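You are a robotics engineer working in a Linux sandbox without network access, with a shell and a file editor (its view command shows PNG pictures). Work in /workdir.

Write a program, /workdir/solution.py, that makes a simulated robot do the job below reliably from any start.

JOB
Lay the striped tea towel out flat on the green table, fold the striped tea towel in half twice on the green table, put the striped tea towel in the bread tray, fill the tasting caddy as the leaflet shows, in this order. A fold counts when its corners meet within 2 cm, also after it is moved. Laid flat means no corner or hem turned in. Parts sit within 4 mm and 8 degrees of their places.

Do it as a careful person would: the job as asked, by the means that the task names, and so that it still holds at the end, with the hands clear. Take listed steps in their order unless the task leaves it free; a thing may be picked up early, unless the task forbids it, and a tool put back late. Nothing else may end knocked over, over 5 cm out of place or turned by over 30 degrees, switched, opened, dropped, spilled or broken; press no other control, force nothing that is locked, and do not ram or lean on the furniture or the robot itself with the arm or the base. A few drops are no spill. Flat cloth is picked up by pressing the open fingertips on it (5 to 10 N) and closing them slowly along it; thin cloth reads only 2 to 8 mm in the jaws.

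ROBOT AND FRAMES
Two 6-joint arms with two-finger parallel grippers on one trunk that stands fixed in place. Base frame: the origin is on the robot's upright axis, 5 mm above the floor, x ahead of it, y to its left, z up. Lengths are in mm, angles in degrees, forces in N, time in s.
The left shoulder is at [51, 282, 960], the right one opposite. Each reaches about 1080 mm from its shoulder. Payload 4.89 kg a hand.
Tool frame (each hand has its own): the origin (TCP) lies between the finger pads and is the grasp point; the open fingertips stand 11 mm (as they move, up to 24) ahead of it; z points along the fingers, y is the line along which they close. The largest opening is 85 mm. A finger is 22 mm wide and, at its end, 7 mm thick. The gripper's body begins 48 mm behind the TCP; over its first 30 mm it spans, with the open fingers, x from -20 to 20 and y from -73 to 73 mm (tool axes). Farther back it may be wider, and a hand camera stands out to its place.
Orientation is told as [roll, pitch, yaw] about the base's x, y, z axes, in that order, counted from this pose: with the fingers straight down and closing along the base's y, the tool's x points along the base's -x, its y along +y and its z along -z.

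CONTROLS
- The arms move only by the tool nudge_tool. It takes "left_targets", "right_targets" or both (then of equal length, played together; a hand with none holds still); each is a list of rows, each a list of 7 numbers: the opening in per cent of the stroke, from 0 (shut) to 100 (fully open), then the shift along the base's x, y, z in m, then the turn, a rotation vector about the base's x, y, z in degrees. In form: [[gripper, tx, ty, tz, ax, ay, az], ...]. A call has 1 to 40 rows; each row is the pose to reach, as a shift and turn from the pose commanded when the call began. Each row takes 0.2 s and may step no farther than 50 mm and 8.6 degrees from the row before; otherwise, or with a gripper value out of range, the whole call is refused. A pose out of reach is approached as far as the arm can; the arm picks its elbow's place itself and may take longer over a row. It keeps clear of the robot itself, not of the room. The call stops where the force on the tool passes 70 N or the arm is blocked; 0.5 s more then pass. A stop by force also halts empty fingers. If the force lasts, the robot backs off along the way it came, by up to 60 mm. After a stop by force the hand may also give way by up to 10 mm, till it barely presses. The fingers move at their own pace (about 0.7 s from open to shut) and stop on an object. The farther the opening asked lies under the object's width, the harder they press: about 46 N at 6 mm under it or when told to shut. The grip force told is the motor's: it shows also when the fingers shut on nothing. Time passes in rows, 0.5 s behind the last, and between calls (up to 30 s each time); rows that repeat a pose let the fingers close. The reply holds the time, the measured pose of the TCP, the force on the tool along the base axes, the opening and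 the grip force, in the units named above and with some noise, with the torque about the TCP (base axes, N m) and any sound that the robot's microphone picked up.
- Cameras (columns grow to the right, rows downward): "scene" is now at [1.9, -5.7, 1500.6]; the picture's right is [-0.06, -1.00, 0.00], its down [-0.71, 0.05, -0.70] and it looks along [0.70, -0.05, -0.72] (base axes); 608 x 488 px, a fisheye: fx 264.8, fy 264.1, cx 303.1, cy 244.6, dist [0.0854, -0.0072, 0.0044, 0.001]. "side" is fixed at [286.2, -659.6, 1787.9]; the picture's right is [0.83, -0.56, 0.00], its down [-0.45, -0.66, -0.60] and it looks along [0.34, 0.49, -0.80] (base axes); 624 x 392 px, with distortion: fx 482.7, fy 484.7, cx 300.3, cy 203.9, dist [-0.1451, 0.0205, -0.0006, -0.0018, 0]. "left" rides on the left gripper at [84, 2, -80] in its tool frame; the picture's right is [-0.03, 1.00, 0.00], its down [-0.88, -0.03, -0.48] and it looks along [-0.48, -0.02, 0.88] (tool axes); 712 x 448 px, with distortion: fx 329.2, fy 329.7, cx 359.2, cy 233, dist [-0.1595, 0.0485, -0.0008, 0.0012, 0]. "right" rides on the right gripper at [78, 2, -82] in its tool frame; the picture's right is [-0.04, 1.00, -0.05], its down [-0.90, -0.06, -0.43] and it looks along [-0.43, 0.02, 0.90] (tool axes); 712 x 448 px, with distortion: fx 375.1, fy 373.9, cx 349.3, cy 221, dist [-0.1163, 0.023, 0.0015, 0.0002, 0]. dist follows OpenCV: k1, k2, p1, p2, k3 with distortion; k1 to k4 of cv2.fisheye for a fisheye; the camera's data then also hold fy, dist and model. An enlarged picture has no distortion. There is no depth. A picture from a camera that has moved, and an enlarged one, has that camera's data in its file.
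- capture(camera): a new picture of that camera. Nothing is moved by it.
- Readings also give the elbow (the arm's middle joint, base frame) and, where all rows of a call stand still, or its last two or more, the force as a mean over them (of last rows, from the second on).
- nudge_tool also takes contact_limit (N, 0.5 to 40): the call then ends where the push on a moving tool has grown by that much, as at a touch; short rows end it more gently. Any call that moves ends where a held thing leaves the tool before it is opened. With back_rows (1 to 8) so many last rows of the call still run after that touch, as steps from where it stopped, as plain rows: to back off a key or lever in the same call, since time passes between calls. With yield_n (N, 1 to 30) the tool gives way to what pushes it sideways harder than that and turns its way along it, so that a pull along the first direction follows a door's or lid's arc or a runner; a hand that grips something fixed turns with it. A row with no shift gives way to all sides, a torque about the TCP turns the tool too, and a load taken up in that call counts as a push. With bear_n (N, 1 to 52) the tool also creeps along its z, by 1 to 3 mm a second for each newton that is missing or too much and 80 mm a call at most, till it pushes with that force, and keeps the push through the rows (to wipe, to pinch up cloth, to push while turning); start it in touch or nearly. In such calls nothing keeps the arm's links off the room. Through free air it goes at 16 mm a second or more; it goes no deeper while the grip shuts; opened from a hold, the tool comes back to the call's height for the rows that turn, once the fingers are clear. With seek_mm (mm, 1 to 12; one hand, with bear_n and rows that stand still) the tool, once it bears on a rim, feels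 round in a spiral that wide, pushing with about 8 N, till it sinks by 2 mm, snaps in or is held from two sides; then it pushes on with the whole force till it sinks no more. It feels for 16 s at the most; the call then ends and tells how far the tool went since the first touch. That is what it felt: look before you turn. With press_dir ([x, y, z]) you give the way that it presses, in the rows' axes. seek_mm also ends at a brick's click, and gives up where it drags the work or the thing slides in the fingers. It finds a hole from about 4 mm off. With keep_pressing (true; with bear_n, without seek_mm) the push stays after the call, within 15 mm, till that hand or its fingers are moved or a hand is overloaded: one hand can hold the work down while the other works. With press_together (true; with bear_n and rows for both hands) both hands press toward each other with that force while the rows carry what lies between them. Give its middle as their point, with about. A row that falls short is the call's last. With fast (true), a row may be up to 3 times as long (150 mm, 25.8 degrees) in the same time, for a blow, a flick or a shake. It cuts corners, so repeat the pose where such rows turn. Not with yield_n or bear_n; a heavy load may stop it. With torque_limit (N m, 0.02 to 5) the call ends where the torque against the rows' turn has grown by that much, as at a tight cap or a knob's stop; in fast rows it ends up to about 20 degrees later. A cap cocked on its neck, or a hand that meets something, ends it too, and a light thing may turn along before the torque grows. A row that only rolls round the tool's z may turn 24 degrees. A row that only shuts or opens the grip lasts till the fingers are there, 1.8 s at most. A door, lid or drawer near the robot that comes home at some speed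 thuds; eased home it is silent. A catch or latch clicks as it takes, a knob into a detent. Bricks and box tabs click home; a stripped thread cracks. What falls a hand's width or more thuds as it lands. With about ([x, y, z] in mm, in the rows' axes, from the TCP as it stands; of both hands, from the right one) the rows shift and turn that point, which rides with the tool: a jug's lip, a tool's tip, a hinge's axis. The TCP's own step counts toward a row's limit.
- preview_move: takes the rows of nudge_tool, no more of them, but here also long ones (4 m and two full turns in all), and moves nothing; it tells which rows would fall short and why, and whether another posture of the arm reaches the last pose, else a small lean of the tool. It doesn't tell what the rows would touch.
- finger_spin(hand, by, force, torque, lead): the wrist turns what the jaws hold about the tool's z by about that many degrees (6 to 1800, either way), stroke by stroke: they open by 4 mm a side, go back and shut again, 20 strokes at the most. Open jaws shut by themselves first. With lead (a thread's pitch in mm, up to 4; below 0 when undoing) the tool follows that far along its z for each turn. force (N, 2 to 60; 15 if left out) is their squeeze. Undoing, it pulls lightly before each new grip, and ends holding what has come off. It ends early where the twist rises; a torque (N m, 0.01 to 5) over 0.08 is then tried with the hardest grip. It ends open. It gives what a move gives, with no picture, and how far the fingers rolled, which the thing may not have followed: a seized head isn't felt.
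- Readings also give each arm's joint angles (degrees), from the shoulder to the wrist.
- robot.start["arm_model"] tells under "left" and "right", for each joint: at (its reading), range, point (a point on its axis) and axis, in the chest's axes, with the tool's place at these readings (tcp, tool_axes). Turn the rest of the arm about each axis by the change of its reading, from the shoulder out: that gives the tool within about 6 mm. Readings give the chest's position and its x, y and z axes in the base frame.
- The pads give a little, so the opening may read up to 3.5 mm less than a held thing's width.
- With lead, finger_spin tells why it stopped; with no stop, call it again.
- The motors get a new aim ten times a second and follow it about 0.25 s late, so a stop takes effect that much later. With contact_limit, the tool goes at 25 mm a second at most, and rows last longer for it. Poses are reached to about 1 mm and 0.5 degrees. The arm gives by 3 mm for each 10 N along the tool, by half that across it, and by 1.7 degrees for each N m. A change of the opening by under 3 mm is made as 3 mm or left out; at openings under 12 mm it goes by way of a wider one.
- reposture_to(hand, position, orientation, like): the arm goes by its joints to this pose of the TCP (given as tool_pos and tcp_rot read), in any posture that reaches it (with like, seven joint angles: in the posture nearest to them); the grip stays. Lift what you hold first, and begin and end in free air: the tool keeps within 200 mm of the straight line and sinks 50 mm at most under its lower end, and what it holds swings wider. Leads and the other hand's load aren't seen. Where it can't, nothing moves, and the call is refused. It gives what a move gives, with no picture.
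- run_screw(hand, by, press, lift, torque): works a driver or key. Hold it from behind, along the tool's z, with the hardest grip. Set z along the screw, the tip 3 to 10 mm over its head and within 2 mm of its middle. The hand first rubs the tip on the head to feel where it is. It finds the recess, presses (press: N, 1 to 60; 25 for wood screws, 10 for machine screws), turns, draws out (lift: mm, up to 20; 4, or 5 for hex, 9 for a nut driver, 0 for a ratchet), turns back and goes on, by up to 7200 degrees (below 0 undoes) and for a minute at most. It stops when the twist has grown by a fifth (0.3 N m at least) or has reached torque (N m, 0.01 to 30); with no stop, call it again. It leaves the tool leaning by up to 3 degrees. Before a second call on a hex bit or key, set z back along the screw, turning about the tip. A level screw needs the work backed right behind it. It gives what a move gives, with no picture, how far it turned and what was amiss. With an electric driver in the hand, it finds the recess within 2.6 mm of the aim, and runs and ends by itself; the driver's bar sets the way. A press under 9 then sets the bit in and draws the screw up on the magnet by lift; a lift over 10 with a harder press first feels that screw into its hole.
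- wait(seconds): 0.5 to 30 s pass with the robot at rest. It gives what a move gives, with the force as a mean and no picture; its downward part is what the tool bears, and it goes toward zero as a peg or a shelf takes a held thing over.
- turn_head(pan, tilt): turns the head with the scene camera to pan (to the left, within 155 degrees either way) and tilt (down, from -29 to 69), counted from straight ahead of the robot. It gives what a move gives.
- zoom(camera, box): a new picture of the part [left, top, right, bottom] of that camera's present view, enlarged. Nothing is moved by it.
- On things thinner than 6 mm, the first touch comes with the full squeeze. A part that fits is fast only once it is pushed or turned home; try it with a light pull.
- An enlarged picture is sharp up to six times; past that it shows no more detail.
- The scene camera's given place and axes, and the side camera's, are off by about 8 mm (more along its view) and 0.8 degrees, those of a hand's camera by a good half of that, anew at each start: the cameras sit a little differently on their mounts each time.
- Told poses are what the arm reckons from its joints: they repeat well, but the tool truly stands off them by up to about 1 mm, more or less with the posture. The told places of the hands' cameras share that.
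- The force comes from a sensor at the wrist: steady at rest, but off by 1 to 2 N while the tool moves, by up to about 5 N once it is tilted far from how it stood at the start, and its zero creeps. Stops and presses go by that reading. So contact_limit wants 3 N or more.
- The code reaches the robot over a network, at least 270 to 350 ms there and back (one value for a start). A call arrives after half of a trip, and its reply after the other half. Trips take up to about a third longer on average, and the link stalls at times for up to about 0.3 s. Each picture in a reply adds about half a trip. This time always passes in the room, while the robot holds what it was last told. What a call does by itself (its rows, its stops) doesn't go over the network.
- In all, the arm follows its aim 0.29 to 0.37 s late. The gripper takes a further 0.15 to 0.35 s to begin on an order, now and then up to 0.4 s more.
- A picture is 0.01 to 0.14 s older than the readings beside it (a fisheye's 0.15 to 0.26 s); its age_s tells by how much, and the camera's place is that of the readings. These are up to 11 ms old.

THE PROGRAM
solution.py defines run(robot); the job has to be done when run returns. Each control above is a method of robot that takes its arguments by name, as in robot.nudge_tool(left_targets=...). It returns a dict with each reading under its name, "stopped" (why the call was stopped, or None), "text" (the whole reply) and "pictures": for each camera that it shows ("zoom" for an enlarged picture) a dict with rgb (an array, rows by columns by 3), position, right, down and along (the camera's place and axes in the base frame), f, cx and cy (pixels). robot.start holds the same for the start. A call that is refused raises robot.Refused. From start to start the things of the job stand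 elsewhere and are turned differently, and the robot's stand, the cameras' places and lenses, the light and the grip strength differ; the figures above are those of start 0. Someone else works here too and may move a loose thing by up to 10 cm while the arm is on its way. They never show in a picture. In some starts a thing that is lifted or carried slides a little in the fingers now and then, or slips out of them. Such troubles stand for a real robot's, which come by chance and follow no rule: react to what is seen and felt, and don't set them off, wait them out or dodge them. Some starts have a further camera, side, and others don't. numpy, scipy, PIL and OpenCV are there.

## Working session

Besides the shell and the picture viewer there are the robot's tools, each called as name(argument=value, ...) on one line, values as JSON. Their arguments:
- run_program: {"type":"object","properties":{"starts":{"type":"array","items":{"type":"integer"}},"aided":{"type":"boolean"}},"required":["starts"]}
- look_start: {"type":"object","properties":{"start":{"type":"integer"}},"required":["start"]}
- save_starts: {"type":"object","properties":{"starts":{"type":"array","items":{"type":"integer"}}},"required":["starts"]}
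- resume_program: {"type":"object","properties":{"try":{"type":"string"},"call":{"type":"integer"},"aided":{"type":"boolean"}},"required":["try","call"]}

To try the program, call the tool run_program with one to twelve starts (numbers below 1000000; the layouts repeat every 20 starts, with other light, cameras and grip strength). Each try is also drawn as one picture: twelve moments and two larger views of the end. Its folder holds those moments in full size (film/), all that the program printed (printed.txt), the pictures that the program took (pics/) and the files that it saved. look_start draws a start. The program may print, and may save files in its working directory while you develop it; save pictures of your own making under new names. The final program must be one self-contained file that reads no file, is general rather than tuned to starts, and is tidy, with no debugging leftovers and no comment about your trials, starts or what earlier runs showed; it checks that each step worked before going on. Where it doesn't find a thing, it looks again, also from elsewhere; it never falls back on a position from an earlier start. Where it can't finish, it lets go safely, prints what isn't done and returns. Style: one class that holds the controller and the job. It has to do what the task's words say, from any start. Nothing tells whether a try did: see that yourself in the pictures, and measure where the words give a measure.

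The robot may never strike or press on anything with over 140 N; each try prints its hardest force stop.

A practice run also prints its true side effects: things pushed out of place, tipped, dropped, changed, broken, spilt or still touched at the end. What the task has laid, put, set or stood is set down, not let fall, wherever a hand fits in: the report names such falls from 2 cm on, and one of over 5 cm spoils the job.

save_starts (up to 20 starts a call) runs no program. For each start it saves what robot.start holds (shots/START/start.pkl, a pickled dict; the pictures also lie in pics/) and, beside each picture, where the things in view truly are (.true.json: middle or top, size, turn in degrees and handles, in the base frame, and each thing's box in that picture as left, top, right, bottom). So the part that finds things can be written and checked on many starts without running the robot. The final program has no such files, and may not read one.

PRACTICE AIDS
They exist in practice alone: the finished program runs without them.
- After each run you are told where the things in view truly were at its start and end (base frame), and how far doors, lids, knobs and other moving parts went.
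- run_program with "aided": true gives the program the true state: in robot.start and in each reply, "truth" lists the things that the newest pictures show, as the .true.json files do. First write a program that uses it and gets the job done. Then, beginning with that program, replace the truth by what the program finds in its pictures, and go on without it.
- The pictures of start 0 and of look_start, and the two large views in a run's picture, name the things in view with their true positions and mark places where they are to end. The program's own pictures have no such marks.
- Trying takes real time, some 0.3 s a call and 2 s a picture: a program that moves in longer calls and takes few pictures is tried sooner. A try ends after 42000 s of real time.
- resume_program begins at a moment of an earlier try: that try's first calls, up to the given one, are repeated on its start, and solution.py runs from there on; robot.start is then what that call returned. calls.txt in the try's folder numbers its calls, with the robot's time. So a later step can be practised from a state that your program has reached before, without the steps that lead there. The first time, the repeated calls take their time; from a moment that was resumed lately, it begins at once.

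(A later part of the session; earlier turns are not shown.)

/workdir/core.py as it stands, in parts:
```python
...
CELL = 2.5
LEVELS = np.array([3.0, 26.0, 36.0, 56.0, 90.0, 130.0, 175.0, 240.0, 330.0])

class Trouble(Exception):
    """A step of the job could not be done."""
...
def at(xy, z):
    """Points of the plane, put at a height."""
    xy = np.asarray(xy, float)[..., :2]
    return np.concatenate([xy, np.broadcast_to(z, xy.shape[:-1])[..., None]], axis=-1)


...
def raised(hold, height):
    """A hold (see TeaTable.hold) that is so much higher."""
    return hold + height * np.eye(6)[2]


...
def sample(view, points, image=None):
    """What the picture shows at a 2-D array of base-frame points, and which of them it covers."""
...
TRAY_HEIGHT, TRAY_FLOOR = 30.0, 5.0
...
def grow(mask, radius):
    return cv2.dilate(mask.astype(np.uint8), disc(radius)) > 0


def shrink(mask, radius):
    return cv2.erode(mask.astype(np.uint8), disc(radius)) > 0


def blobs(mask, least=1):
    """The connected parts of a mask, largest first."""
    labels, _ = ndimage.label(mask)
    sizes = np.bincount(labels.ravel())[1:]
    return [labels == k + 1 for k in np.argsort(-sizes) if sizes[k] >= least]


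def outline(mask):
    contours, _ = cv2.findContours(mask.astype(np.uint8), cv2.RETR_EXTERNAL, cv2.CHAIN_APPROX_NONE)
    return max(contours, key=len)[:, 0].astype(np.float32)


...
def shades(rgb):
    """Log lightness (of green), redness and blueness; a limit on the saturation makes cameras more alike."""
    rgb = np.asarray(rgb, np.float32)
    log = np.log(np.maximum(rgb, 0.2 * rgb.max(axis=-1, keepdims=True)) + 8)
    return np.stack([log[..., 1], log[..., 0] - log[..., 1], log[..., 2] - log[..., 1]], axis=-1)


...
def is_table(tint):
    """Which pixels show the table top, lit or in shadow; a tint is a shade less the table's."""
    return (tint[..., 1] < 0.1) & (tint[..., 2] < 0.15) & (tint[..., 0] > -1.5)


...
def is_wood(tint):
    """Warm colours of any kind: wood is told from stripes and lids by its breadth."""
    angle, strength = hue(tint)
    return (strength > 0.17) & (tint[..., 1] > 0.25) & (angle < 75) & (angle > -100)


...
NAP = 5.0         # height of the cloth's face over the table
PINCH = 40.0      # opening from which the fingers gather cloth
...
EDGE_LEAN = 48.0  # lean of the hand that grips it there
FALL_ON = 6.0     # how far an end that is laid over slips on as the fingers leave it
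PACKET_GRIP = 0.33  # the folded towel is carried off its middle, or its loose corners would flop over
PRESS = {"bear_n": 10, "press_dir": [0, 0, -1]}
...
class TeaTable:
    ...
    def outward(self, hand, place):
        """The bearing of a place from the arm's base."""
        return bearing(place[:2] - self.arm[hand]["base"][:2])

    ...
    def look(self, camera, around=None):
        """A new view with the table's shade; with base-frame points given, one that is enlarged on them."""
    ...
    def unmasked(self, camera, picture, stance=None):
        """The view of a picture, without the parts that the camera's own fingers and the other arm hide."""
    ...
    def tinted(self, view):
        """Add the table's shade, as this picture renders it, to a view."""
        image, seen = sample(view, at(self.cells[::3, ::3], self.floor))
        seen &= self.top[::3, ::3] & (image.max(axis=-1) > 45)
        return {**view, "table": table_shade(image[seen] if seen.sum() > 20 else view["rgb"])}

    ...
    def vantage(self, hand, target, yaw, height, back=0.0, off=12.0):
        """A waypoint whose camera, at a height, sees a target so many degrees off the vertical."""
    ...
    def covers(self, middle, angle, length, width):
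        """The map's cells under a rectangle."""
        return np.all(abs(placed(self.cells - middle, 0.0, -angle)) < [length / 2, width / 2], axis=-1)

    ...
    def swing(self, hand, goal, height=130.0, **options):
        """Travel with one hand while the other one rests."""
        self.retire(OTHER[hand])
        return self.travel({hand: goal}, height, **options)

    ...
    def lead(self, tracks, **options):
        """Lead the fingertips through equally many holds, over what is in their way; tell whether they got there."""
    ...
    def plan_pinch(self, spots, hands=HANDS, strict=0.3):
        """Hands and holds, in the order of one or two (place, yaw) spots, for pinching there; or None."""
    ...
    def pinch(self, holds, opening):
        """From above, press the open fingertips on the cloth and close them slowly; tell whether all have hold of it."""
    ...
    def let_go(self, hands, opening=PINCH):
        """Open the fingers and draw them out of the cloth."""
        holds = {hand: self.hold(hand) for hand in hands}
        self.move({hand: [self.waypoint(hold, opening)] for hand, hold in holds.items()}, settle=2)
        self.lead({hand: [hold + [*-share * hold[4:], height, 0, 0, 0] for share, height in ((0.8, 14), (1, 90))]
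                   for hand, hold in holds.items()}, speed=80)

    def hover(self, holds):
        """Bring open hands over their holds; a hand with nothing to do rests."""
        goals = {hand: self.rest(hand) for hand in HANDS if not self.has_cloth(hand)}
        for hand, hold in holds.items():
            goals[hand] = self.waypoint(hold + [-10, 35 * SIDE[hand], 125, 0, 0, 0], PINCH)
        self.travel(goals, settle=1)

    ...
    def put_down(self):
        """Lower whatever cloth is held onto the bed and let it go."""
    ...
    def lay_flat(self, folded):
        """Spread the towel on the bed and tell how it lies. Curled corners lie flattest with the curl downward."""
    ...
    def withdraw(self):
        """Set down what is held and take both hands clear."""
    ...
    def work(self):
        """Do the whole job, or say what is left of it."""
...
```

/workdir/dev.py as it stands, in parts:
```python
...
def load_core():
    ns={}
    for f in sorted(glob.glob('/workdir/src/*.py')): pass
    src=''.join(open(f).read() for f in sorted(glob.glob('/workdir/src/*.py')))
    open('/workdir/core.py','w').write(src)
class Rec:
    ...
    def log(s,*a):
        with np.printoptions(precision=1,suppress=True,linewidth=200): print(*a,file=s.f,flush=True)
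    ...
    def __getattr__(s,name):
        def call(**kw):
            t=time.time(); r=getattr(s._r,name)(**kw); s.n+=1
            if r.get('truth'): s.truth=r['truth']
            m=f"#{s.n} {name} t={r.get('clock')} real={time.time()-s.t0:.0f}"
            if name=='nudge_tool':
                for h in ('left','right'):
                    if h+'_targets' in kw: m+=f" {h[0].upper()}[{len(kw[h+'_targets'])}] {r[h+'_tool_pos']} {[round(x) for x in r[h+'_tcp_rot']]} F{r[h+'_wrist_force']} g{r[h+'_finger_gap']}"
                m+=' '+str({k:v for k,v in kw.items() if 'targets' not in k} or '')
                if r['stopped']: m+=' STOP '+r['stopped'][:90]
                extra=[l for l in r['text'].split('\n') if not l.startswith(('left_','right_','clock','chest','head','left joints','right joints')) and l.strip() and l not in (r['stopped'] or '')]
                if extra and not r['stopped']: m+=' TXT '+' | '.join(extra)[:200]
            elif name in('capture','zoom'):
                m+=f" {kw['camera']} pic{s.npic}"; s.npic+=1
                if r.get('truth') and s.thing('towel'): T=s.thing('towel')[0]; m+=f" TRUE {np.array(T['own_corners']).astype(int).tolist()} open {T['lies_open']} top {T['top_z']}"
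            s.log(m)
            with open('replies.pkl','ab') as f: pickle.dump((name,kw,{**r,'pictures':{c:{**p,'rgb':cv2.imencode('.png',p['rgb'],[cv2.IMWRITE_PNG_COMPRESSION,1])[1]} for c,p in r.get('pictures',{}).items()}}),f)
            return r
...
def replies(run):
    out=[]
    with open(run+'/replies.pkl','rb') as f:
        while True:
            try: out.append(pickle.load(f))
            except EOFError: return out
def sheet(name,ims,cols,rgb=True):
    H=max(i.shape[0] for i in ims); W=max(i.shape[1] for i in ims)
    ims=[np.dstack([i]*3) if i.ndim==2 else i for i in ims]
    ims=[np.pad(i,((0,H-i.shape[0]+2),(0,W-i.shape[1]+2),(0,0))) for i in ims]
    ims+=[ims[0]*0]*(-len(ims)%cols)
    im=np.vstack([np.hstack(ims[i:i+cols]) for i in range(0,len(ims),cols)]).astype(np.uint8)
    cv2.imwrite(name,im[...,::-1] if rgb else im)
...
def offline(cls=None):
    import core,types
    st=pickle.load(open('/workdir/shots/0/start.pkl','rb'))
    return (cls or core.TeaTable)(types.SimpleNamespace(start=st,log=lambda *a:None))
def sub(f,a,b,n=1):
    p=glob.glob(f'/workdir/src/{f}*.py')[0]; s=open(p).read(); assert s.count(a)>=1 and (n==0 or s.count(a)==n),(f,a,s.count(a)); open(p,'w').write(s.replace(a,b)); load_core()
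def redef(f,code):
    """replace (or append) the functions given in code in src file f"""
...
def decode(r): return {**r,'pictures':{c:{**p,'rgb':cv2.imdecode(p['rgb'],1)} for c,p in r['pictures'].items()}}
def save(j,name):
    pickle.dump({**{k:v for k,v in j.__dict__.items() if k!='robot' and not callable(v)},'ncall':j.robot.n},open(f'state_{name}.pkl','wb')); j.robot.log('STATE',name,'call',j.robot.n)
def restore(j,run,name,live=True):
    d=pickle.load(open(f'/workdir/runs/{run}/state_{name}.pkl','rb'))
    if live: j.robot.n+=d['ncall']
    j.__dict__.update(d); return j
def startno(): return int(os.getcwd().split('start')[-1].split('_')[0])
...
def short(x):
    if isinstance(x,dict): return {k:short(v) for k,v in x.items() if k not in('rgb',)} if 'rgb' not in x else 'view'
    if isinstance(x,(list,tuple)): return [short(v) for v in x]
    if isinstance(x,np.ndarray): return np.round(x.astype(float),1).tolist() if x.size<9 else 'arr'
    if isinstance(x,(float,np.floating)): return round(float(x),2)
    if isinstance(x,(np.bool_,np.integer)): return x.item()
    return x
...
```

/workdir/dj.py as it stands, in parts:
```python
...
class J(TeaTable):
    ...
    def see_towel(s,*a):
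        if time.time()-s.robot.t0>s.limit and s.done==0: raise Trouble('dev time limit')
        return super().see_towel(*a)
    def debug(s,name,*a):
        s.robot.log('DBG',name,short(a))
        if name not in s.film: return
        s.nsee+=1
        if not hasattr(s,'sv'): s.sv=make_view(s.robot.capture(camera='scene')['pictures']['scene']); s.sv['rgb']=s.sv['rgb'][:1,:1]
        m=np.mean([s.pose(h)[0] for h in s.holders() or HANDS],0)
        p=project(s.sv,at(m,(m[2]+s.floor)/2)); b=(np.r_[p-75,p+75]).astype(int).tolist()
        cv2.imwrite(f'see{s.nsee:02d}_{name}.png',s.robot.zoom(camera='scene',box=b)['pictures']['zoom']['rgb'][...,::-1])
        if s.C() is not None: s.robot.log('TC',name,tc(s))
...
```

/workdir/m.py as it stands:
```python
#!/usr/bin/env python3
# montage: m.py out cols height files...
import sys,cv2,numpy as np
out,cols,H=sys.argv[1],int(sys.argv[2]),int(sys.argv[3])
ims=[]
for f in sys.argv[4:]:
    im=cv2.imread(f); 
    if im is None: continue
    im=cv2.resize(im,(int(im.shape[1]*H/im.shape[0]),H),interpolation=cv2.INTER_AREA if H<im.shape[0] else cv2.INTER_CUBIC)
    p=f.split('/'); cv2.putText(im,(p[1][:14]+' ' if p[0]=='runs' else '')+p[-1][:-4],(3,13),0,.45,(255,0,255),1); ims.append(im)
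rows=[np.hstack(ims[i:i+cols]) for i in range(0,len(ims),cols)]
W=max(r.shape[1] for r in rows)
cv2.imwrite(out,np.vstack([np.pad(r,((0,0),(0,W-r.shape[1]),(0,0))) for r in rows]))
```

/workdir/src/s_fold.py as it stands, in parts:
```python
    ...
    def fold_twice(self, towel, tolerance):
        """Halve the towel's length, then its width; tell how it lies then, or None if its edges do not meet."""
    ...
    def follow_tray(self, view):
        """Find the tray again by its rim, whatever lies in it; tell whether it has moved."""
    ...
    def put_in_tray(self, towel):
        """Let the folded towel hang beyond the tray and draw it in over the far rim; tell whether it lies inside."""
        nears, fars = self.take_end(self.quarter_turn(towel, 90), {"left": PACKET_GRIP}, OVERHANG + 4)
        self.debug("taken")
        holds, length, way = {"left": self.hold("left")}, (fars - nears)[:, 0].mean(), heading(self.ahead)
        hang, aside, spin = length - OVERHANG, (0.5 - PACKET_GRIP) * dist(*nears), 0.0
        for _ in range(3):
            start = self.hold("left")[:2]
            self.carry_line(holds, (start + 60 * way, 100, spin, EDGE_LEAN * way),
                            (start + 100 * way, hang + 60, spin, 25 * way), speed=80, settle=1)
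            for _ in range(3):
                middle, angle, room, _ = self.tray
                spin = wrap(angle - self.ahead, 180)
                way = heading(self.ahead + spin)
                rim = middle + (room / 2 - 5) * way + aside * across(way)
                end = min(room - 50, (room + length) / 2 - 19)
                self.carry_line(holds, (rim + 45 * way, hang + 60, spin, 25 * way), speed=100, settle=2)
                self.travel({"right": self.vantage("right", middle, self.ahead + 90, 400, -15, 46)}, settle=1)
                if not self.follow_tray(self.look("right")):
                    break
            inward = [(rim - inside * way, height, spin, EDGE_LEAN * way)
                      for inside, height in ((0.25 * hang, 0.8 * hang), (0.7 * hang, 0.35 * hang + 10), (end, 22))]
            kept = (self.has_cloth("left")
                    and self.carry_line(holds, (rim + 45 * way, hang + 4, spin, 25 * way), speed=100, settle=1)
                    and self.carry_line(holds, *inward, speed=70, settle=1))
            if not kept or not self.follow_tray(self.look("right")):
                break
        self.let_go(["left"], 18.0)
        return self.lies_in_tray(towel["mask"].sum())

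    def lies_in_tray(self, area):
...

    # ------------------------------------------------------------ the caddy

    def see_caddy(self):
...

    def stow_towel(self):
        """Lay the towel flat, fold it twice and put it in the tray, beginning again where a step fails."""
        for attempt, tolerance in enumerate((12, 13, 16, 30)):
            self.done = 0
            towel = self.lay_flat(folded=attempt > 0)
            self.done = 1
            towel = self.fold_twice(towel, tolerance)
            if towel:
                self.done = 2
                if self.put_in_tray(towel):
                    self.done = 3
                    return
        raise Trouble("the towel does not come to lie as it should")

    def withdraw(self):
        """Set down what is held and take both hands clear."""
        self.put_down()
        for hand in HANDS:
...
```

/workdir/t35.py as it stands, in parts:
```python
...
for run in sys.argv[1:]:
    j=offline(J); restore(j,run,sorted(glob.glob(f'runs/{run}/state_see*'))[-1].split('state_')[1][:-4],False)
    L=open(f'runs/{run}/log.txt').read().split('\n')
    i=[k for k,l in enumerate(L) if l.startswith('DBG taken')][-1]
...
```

```bash
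cd /workdir && grep "^TC\|^DBG\|^NOTE" runs/057_start53/log.txt | cut -c1-200; cd runs/057_start53; ls pics/*.png | tail -5; python3 ../../m.py ../../v/a.png 3 400 see*rim.png $(ls pics/*left.png | sort -V | tail -1) $(ls pics/*right.png | sort -V | tail -2)
```

```text
TC top [[46, 108, 3], [47, -186, 5], [45, -184, 1], [46, 109, 1]] [0.5, 756.0]
TC top [[304, 68, 3], [11, 56, 4], [12, 57, 1], [305, 68, 2]] [0.5, 757.0]
DBG ends [[8.0, 61.2, 17.6, -145.1], [308.2, 68.7, 317.6, -135.8]]
TC top [[271, 63, 3], [-19, 62, 3], [-18, 64, -2], [272, 63, 2]] [0.5, 756.0]
DBG ends [[-26.8, 68.3, -21.5, -142.6], [273.5, 65.1, 278.5, -138.4]]
DBG pinched [[2.3, 2.3]]
DBG down [[2.3, 2.3]]
TC top [[271, 64, 3], [269, 67, 3], [264, 68, 9], [273, 64, 1]] [0.26, 764.0]
DBG folded [[4.0, 4.9], 146.07, 207.82]
TC top [[64, 37, 3], [60, 35, 3], [59, 29, 6], [63, 39, 1]] [0.26, 763.0]
DBG ends [[55.7, 39.8, 52.3, -107.9], [268.5, 33.5, 260.7, -111.6]]
TC top [[-17, 35, -2], [-20, 33, -2], [-22, 27, 1], [-17, 37, -4]] [0.25, 763.0]
DBG ends [[-26.4, 37.5, -28.7, -111.9], [186.4, 35.6, 179.6, -111.5]]
DBG pinched [[4.0]]
DBG taken []
NOTE hold [ 397.  244.  244. -109.   26.   -7.] [[407, 288, 264], [409, 283, 270], [408, 280, 274], [401, 292, 260]]
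DBG rim [3338.0, 0, [-0.5, 4.7]]
TC rim [[407, 288, 264], [409, 283, 270], [408, 280, 274], [401, 292, 260]]
NOTE hold [ 139.  328.   22. -109.   45.  -16.] [[146, 375, 40], [145, 371, 47], [142, 368, 49], [136, 378, 27]]
DBG rim [2964.0, 0, [-0.5, 4.7]]
TC rim [[146, 374, 40], [145, 371, 47], [142, 368, 49], [136, 378, 27]]
NOTE hold [201. 282. 286.  -9. -12.   2.] [[130, 378, 8], [126, 375, 8], [124, 371, 12], [132, 379, 6]]
DBG rim [3566.0, 0, [2.0, -0.3]]
TC rim [[130, 378, 8], [126, 375, 8], [124, 371, 12], [132, 379, 6]]
DBG tray [0.63, 0.01]
pics/289_zoom.png
pics/292_right.png
pics/293_zoom.png
pics/298_left.png
pics/299_zoom.png
```

View /workdir/v/a.png

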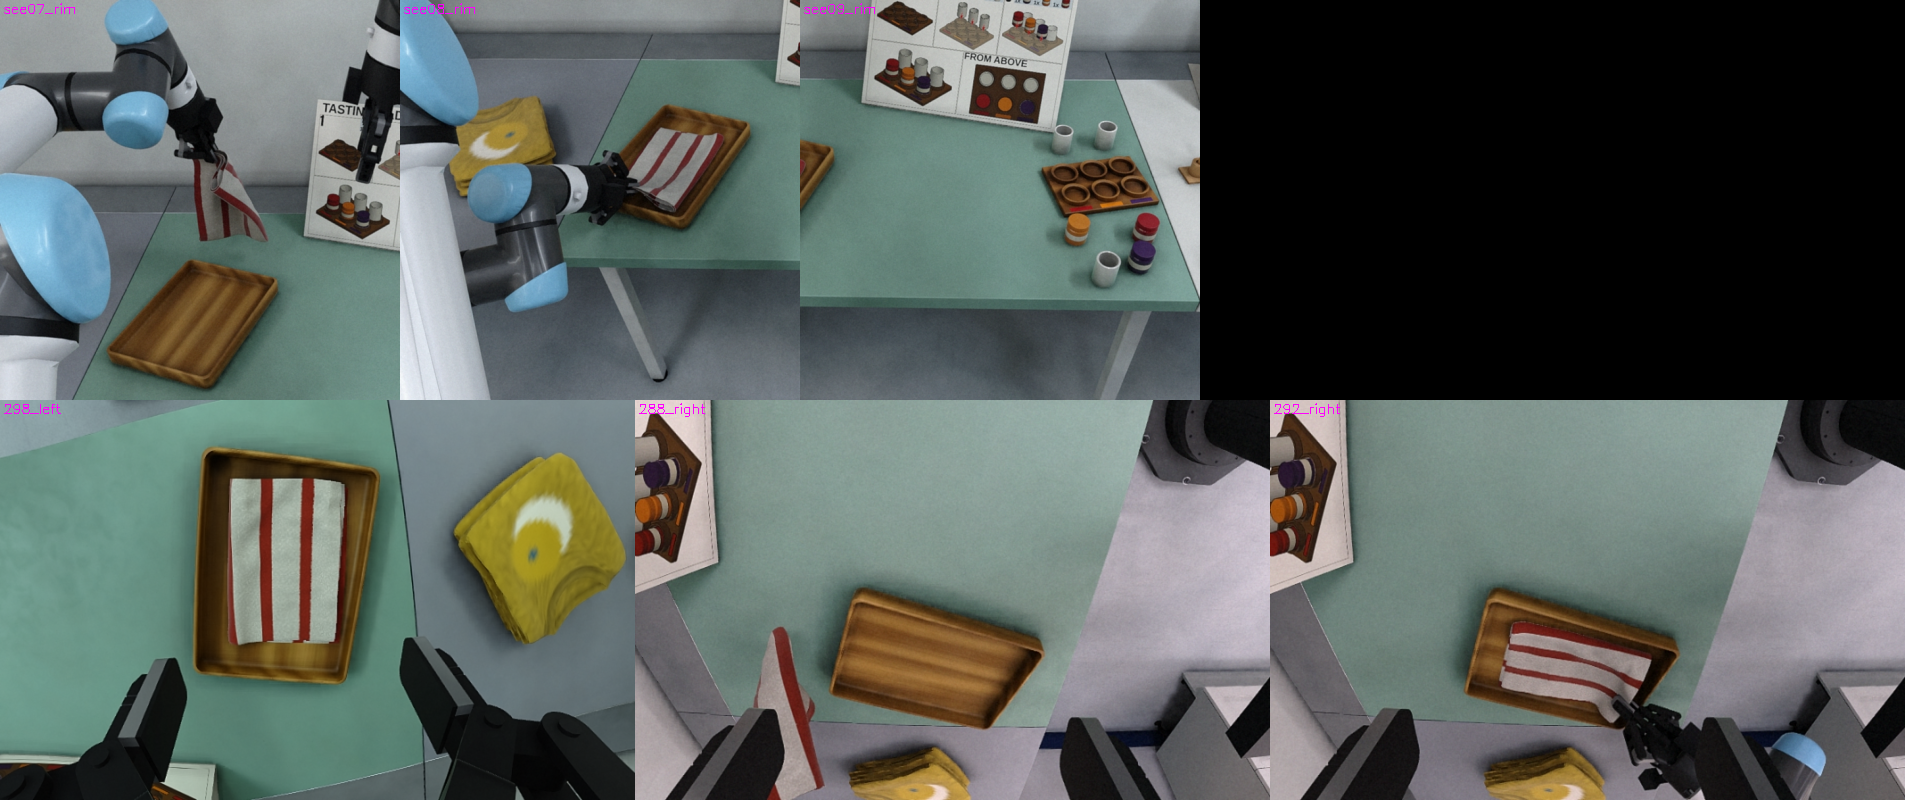

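```bash
cd /workdir && cat > e.py <<'EOF'
from dev import *
sub('a_head','LEVELS = np.array([3.0,','LEVELS = np.array([6.0,')
sub('d_towel','PACKET_GRIP = 0.33','PACKET_GRIP = 0.35')
sub('s_fold','''            inward = [(rim - inside * way, height, spin, EDGE_LEAN * way)
                      for inside, height in ((0.25 * hang, 0.8 * hang), (0.7 * hang, 0.35 * hang + 10), (end, 22))]
''','''            inward = [(rim - inside * way, height, spin, EDGE_LEAN * way)
                      for inside, height in ((0.25 * hang, 0.8 * hang), (0.7 * hang, 85), (end - 15, 55), (end, 22))]
''')
sub('s_fold','''        return self.lies_in_tray(towel["mask"].sum())
''','''        return self.lies_in_tray(length)

    def cloth_by_tray(self):
        """Look down on the tray; tell the map's cells under the largest piece of cloth in or around it."""
        middle = self.tray[0]
        self.swing("left", self.vantage("left", middle, self.outward("left", middle), 400, 12, 12), settle=1)
        view = self.look("left")
        self.follow_tray(view)
        image, seen = sample(view, at(self.cells, self.floor + TRAY_FLOOR + NAP))
        tint = shades(image) - view["table"]
        near = self.top & ~grow(self.leaflet > 0, 8) & (np.linalg.norm(self.cells - middle, axis=-1) < 330)
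        white = seen & near & ~is_wood(tint) & ~is_table(tint)
        return next(iter(blobs(shrink(grow(shrink(white, 2), 7), 5), 300)), np.zeros_like(white))
''')
redef('s_fold','''
    def lies_in_tray(self, length):
        """Whether an oblong of cloth of this length shows inside the tray's rim."""
        cloth = self.cloth_by_tray()
        if not cloth.any():
            return False
        width, seen = CELL * np.sort(cv2.minAreaRect(outline(cloth))[1])
        inside = shrink(self.covers(*self.tray), 2)[cloth].mean()
        self.debug("tray", seen - length, width / length, CELL ** 2 * cloth.sum() / (width * seen), inside)
        return abs(seen - length) < 30 and CELL ** 2 * cloth.sum() > 0.48 * length ** 2 and inside > 0.97

    def fetch_back(self):
        """Pinch up the towel if it lies in or around the tray, and lay it on the bed."""
        for attempt in range(3):
            depth = ndimage.distance_transform_edt(self.cloth_by_tray())
            places = self.cells[depth > 3][np.argsort(-depth[depth > 3])]
            plans = (self.plan_pinch([(place, self.ahead + 60 * attempt)], ["left"]) for place in places[::40][:15])
            holds = next(filter(None, plans), None)
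            if not holds:
                return
            self.hover(holds)
            if self.pinch(holds, PINCH + 10):
                self.facing["left"] = holds["left"][3] - self.ahead
                self.lead({"left": [raised(holds["left"], 350)]}, speed=120)
                self.put_down()
                return
            self.let_go(holds)
''')
redef('s_fold','''
    def stow_towel(self):
        """Lay the towel flat, fold it twice and put it in the tray, beginning again where a step fails."""
        for attempt, tolerance in enumerate((12, 13, 16, 30)):
            if self.done == 2:
                self.fetch_back()
            self.done = 0
            towel = self.lay_flat(folded=attempt > 0)
            self.done = 1
            towel = self.fold_twice(towel, tolerance)
            if towel:
                self.done = 2
                if self.put_in_tray(towel):
                    self.done = 3
                    return
        raise Trouble("the towel does not come to lie as it should")
''')
s=open('src/s_fold.py').read()
i=s.index('\n    def fetch_back'); fb=s[i:]; s=s[:i]
s=s.replace('\n    # ------------------------------------------------------------ the caddy',fb+'\n    # ------------------------------------------------------------ the caddy')
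open('src/s_fold.py','w').write(s); load_core()
EOF
python3 e.py; cat > t36.py <<'EOF'
from dj import *
ims=[]
for run in sys.argv[1:]:
    j=offline(J); restore(j,run,sorted(glob.glob(f'runs/{run}/state_see*'))[-1].split('state_')[1][:-4],False)
    L=open(f'runs/{run}/log.txt').read().split('\n')
    e=[k for k,l in enumerate(L) if l.startswith('DBG tray')][-1]
    n1=sum(l.startswith('#') for l in L[:e])
    R=replies('runs/'+run)[:n1]
    for n,k,r in R:
        if n=='capture' and k['camera']=='left': p=decode(r)['pictures']['left']
        if n=='nudge_tool': j.state.update(r)
    v=j.tinted(j.unmasked('left',p))
    j.swing=lambda *a,**k:True; j.look=lambda c:v; j.debug=lambda *a:print(short(a),end=' ')
    print(run,j.lies_in_tray(210))
    im=sample(v,at(j.cells,j.floor+10))[0].copy(); c=j.cloth_by_tray(); print()
    for q in outline(c).astype(int): im[q[1],q[0]]=(255,255,0)
    ims.append(cv2.resize(im[300:560,40:300],None,fx=1.4,fy=1.4))
sheet('v/a.png',ims,5)
EOF
python3 t36.py 049_start43 051_start45 051_start46 051_start53 054_start53 055_start55 055_start56 055_start57 055_start60 057_start53
```

```text
['rim', 3333.0, 0, [0.1, 0.5]] ['tray', 3.81, 0.65, 0.96, 1.0] 049_start43 True
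['rim', 3333.0, 0, [0.1, 0.5]] 
['rim', 2664.0, 0, [-42.4, 26.9]] ['tray', 1.31, 0.69, 0.93, 0.83] 051_start45 False
['rim', 2664.0, 0, [0.0, 0.0]] 
['rim', 3221.0, 0, [-1.3, 0.3]] ['tray', -2.5, 0.65, 0.96, 1.0] 051_start46 True
['rim', 3221.0, 0, [-1.3, 0.3]] 
['rim', 3576.0, 0, [2.0, -0.3]] ['tray', 4.81, 0.64, 0.91, 1.0] 051_start53 True
['rim', 3576.0, 0, [2.0, -0.3]] 
['rim', 3586.0, 0, [2.0, -0.3]] ['tray', -2.3, 0.66, 0.96, 1.0] 054_start53 True
['rim', 3586.0, 0, [2.0, -0.3]] 
['rim', 3600.0, 0, [-2.5, -0.4]] ['tray', 0.31, 0.72, 0.83, 1.0] 055_start55 True
['rim', 3600.0, 0, [-2.5, -0.4]] 
['rim', 3347.0, 0, [-0.9, -0.9]] ['tray', 8.78, 0.64, 0.94, 1.0] 055_start56 True
['rim', 3347.0, 0, [-0.9, -0.9]] 
['rim', 3218.0, 0, [-3.1, -0.0]] ['tray', 5.03, 0.63, 0.91, 1.0] 055_start57 True
['rim', 3218.0, 0, [-3.1, -0.0]] 
['rim', 3403.0, 0, [-1.9, 0.3]] ['tray', 5.32, 0.66, 0.95, 1.0] 055_start60 True
['rim', 3403.0, 0, [-1.9, 0.3]] 
['rim', 3566.0, 0, [2.0, -0.3]] ['tray', -0.21, 0.65, 0.96, 1.0] 057_start53 True
['rim', 3566.0, 0, [2.0, -0.3]] 
```

View /workdir/v/a.png

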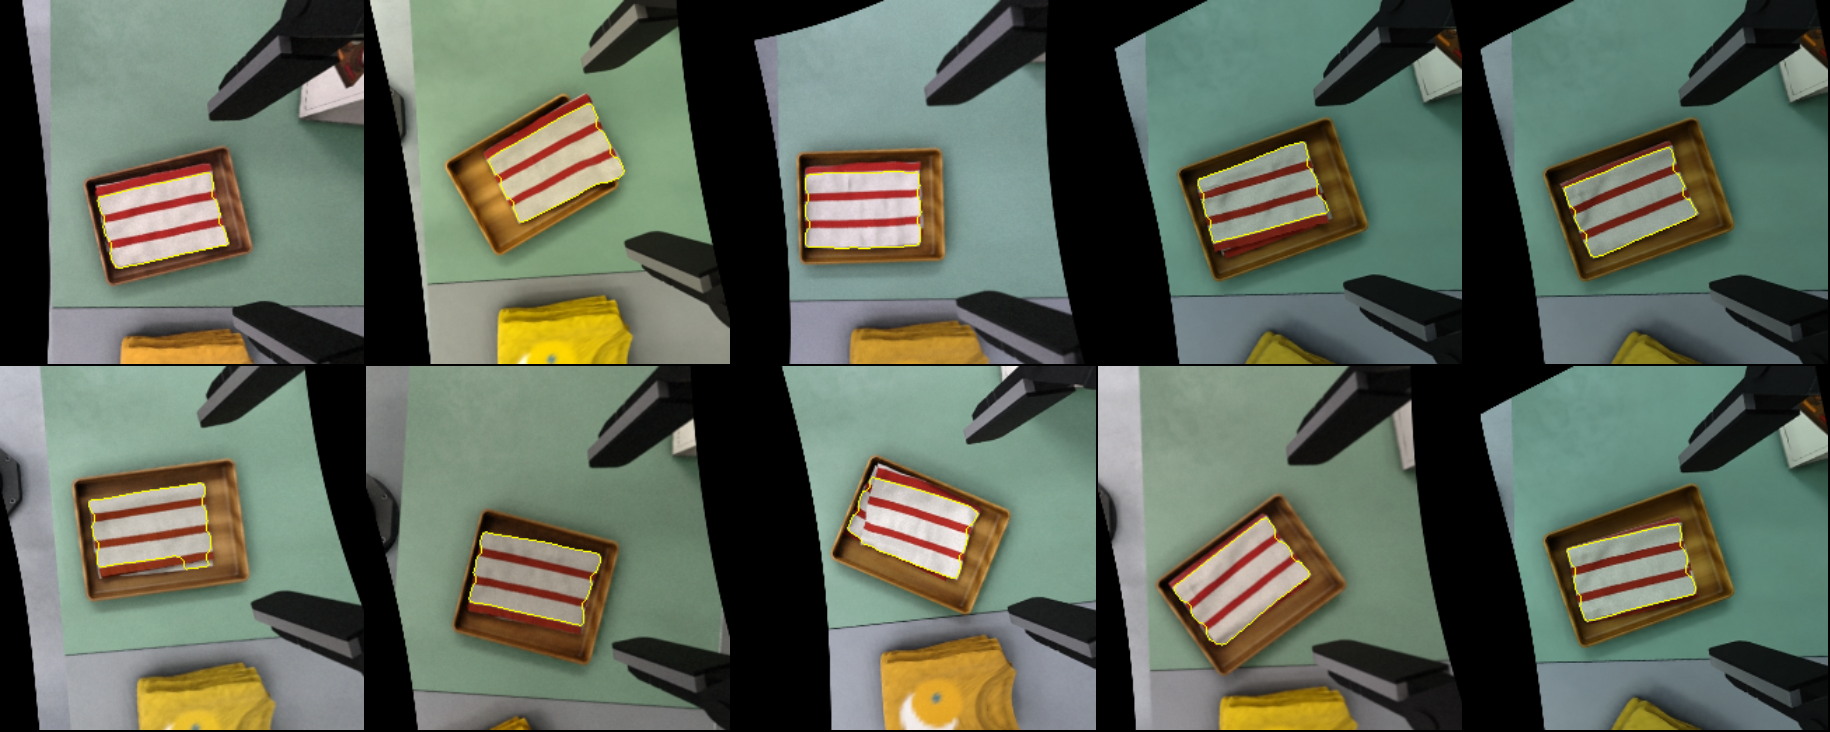

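```bash
cd /workdir && python3 - <<'EOF'
from dev import *
sub('s_fold','> 0.48 * length ** 2','> 0.5 * length ** 2')
EOF
python3 lint.py | grep -v "unused local"; cp -r src src_058; cat > solution.py <<'EOF'
import sys; sys.path.insert(0,"/workdir")
from dj import *
def run(robot):
    r=Rec(robot); j=J(r); j.limit=7000
    try: j.work()
    finally: r.log('END done',j.done); save(j,'end')
    if startno() in (61,62) and j.done==3:
        r.log('FETCH'); j.fetch_back(); j.see_towel(); j.withdraw()
EOF
```

```text
unused globals {'run'}
missing set() unused {'__init__', 'work'}
long [1500]
```

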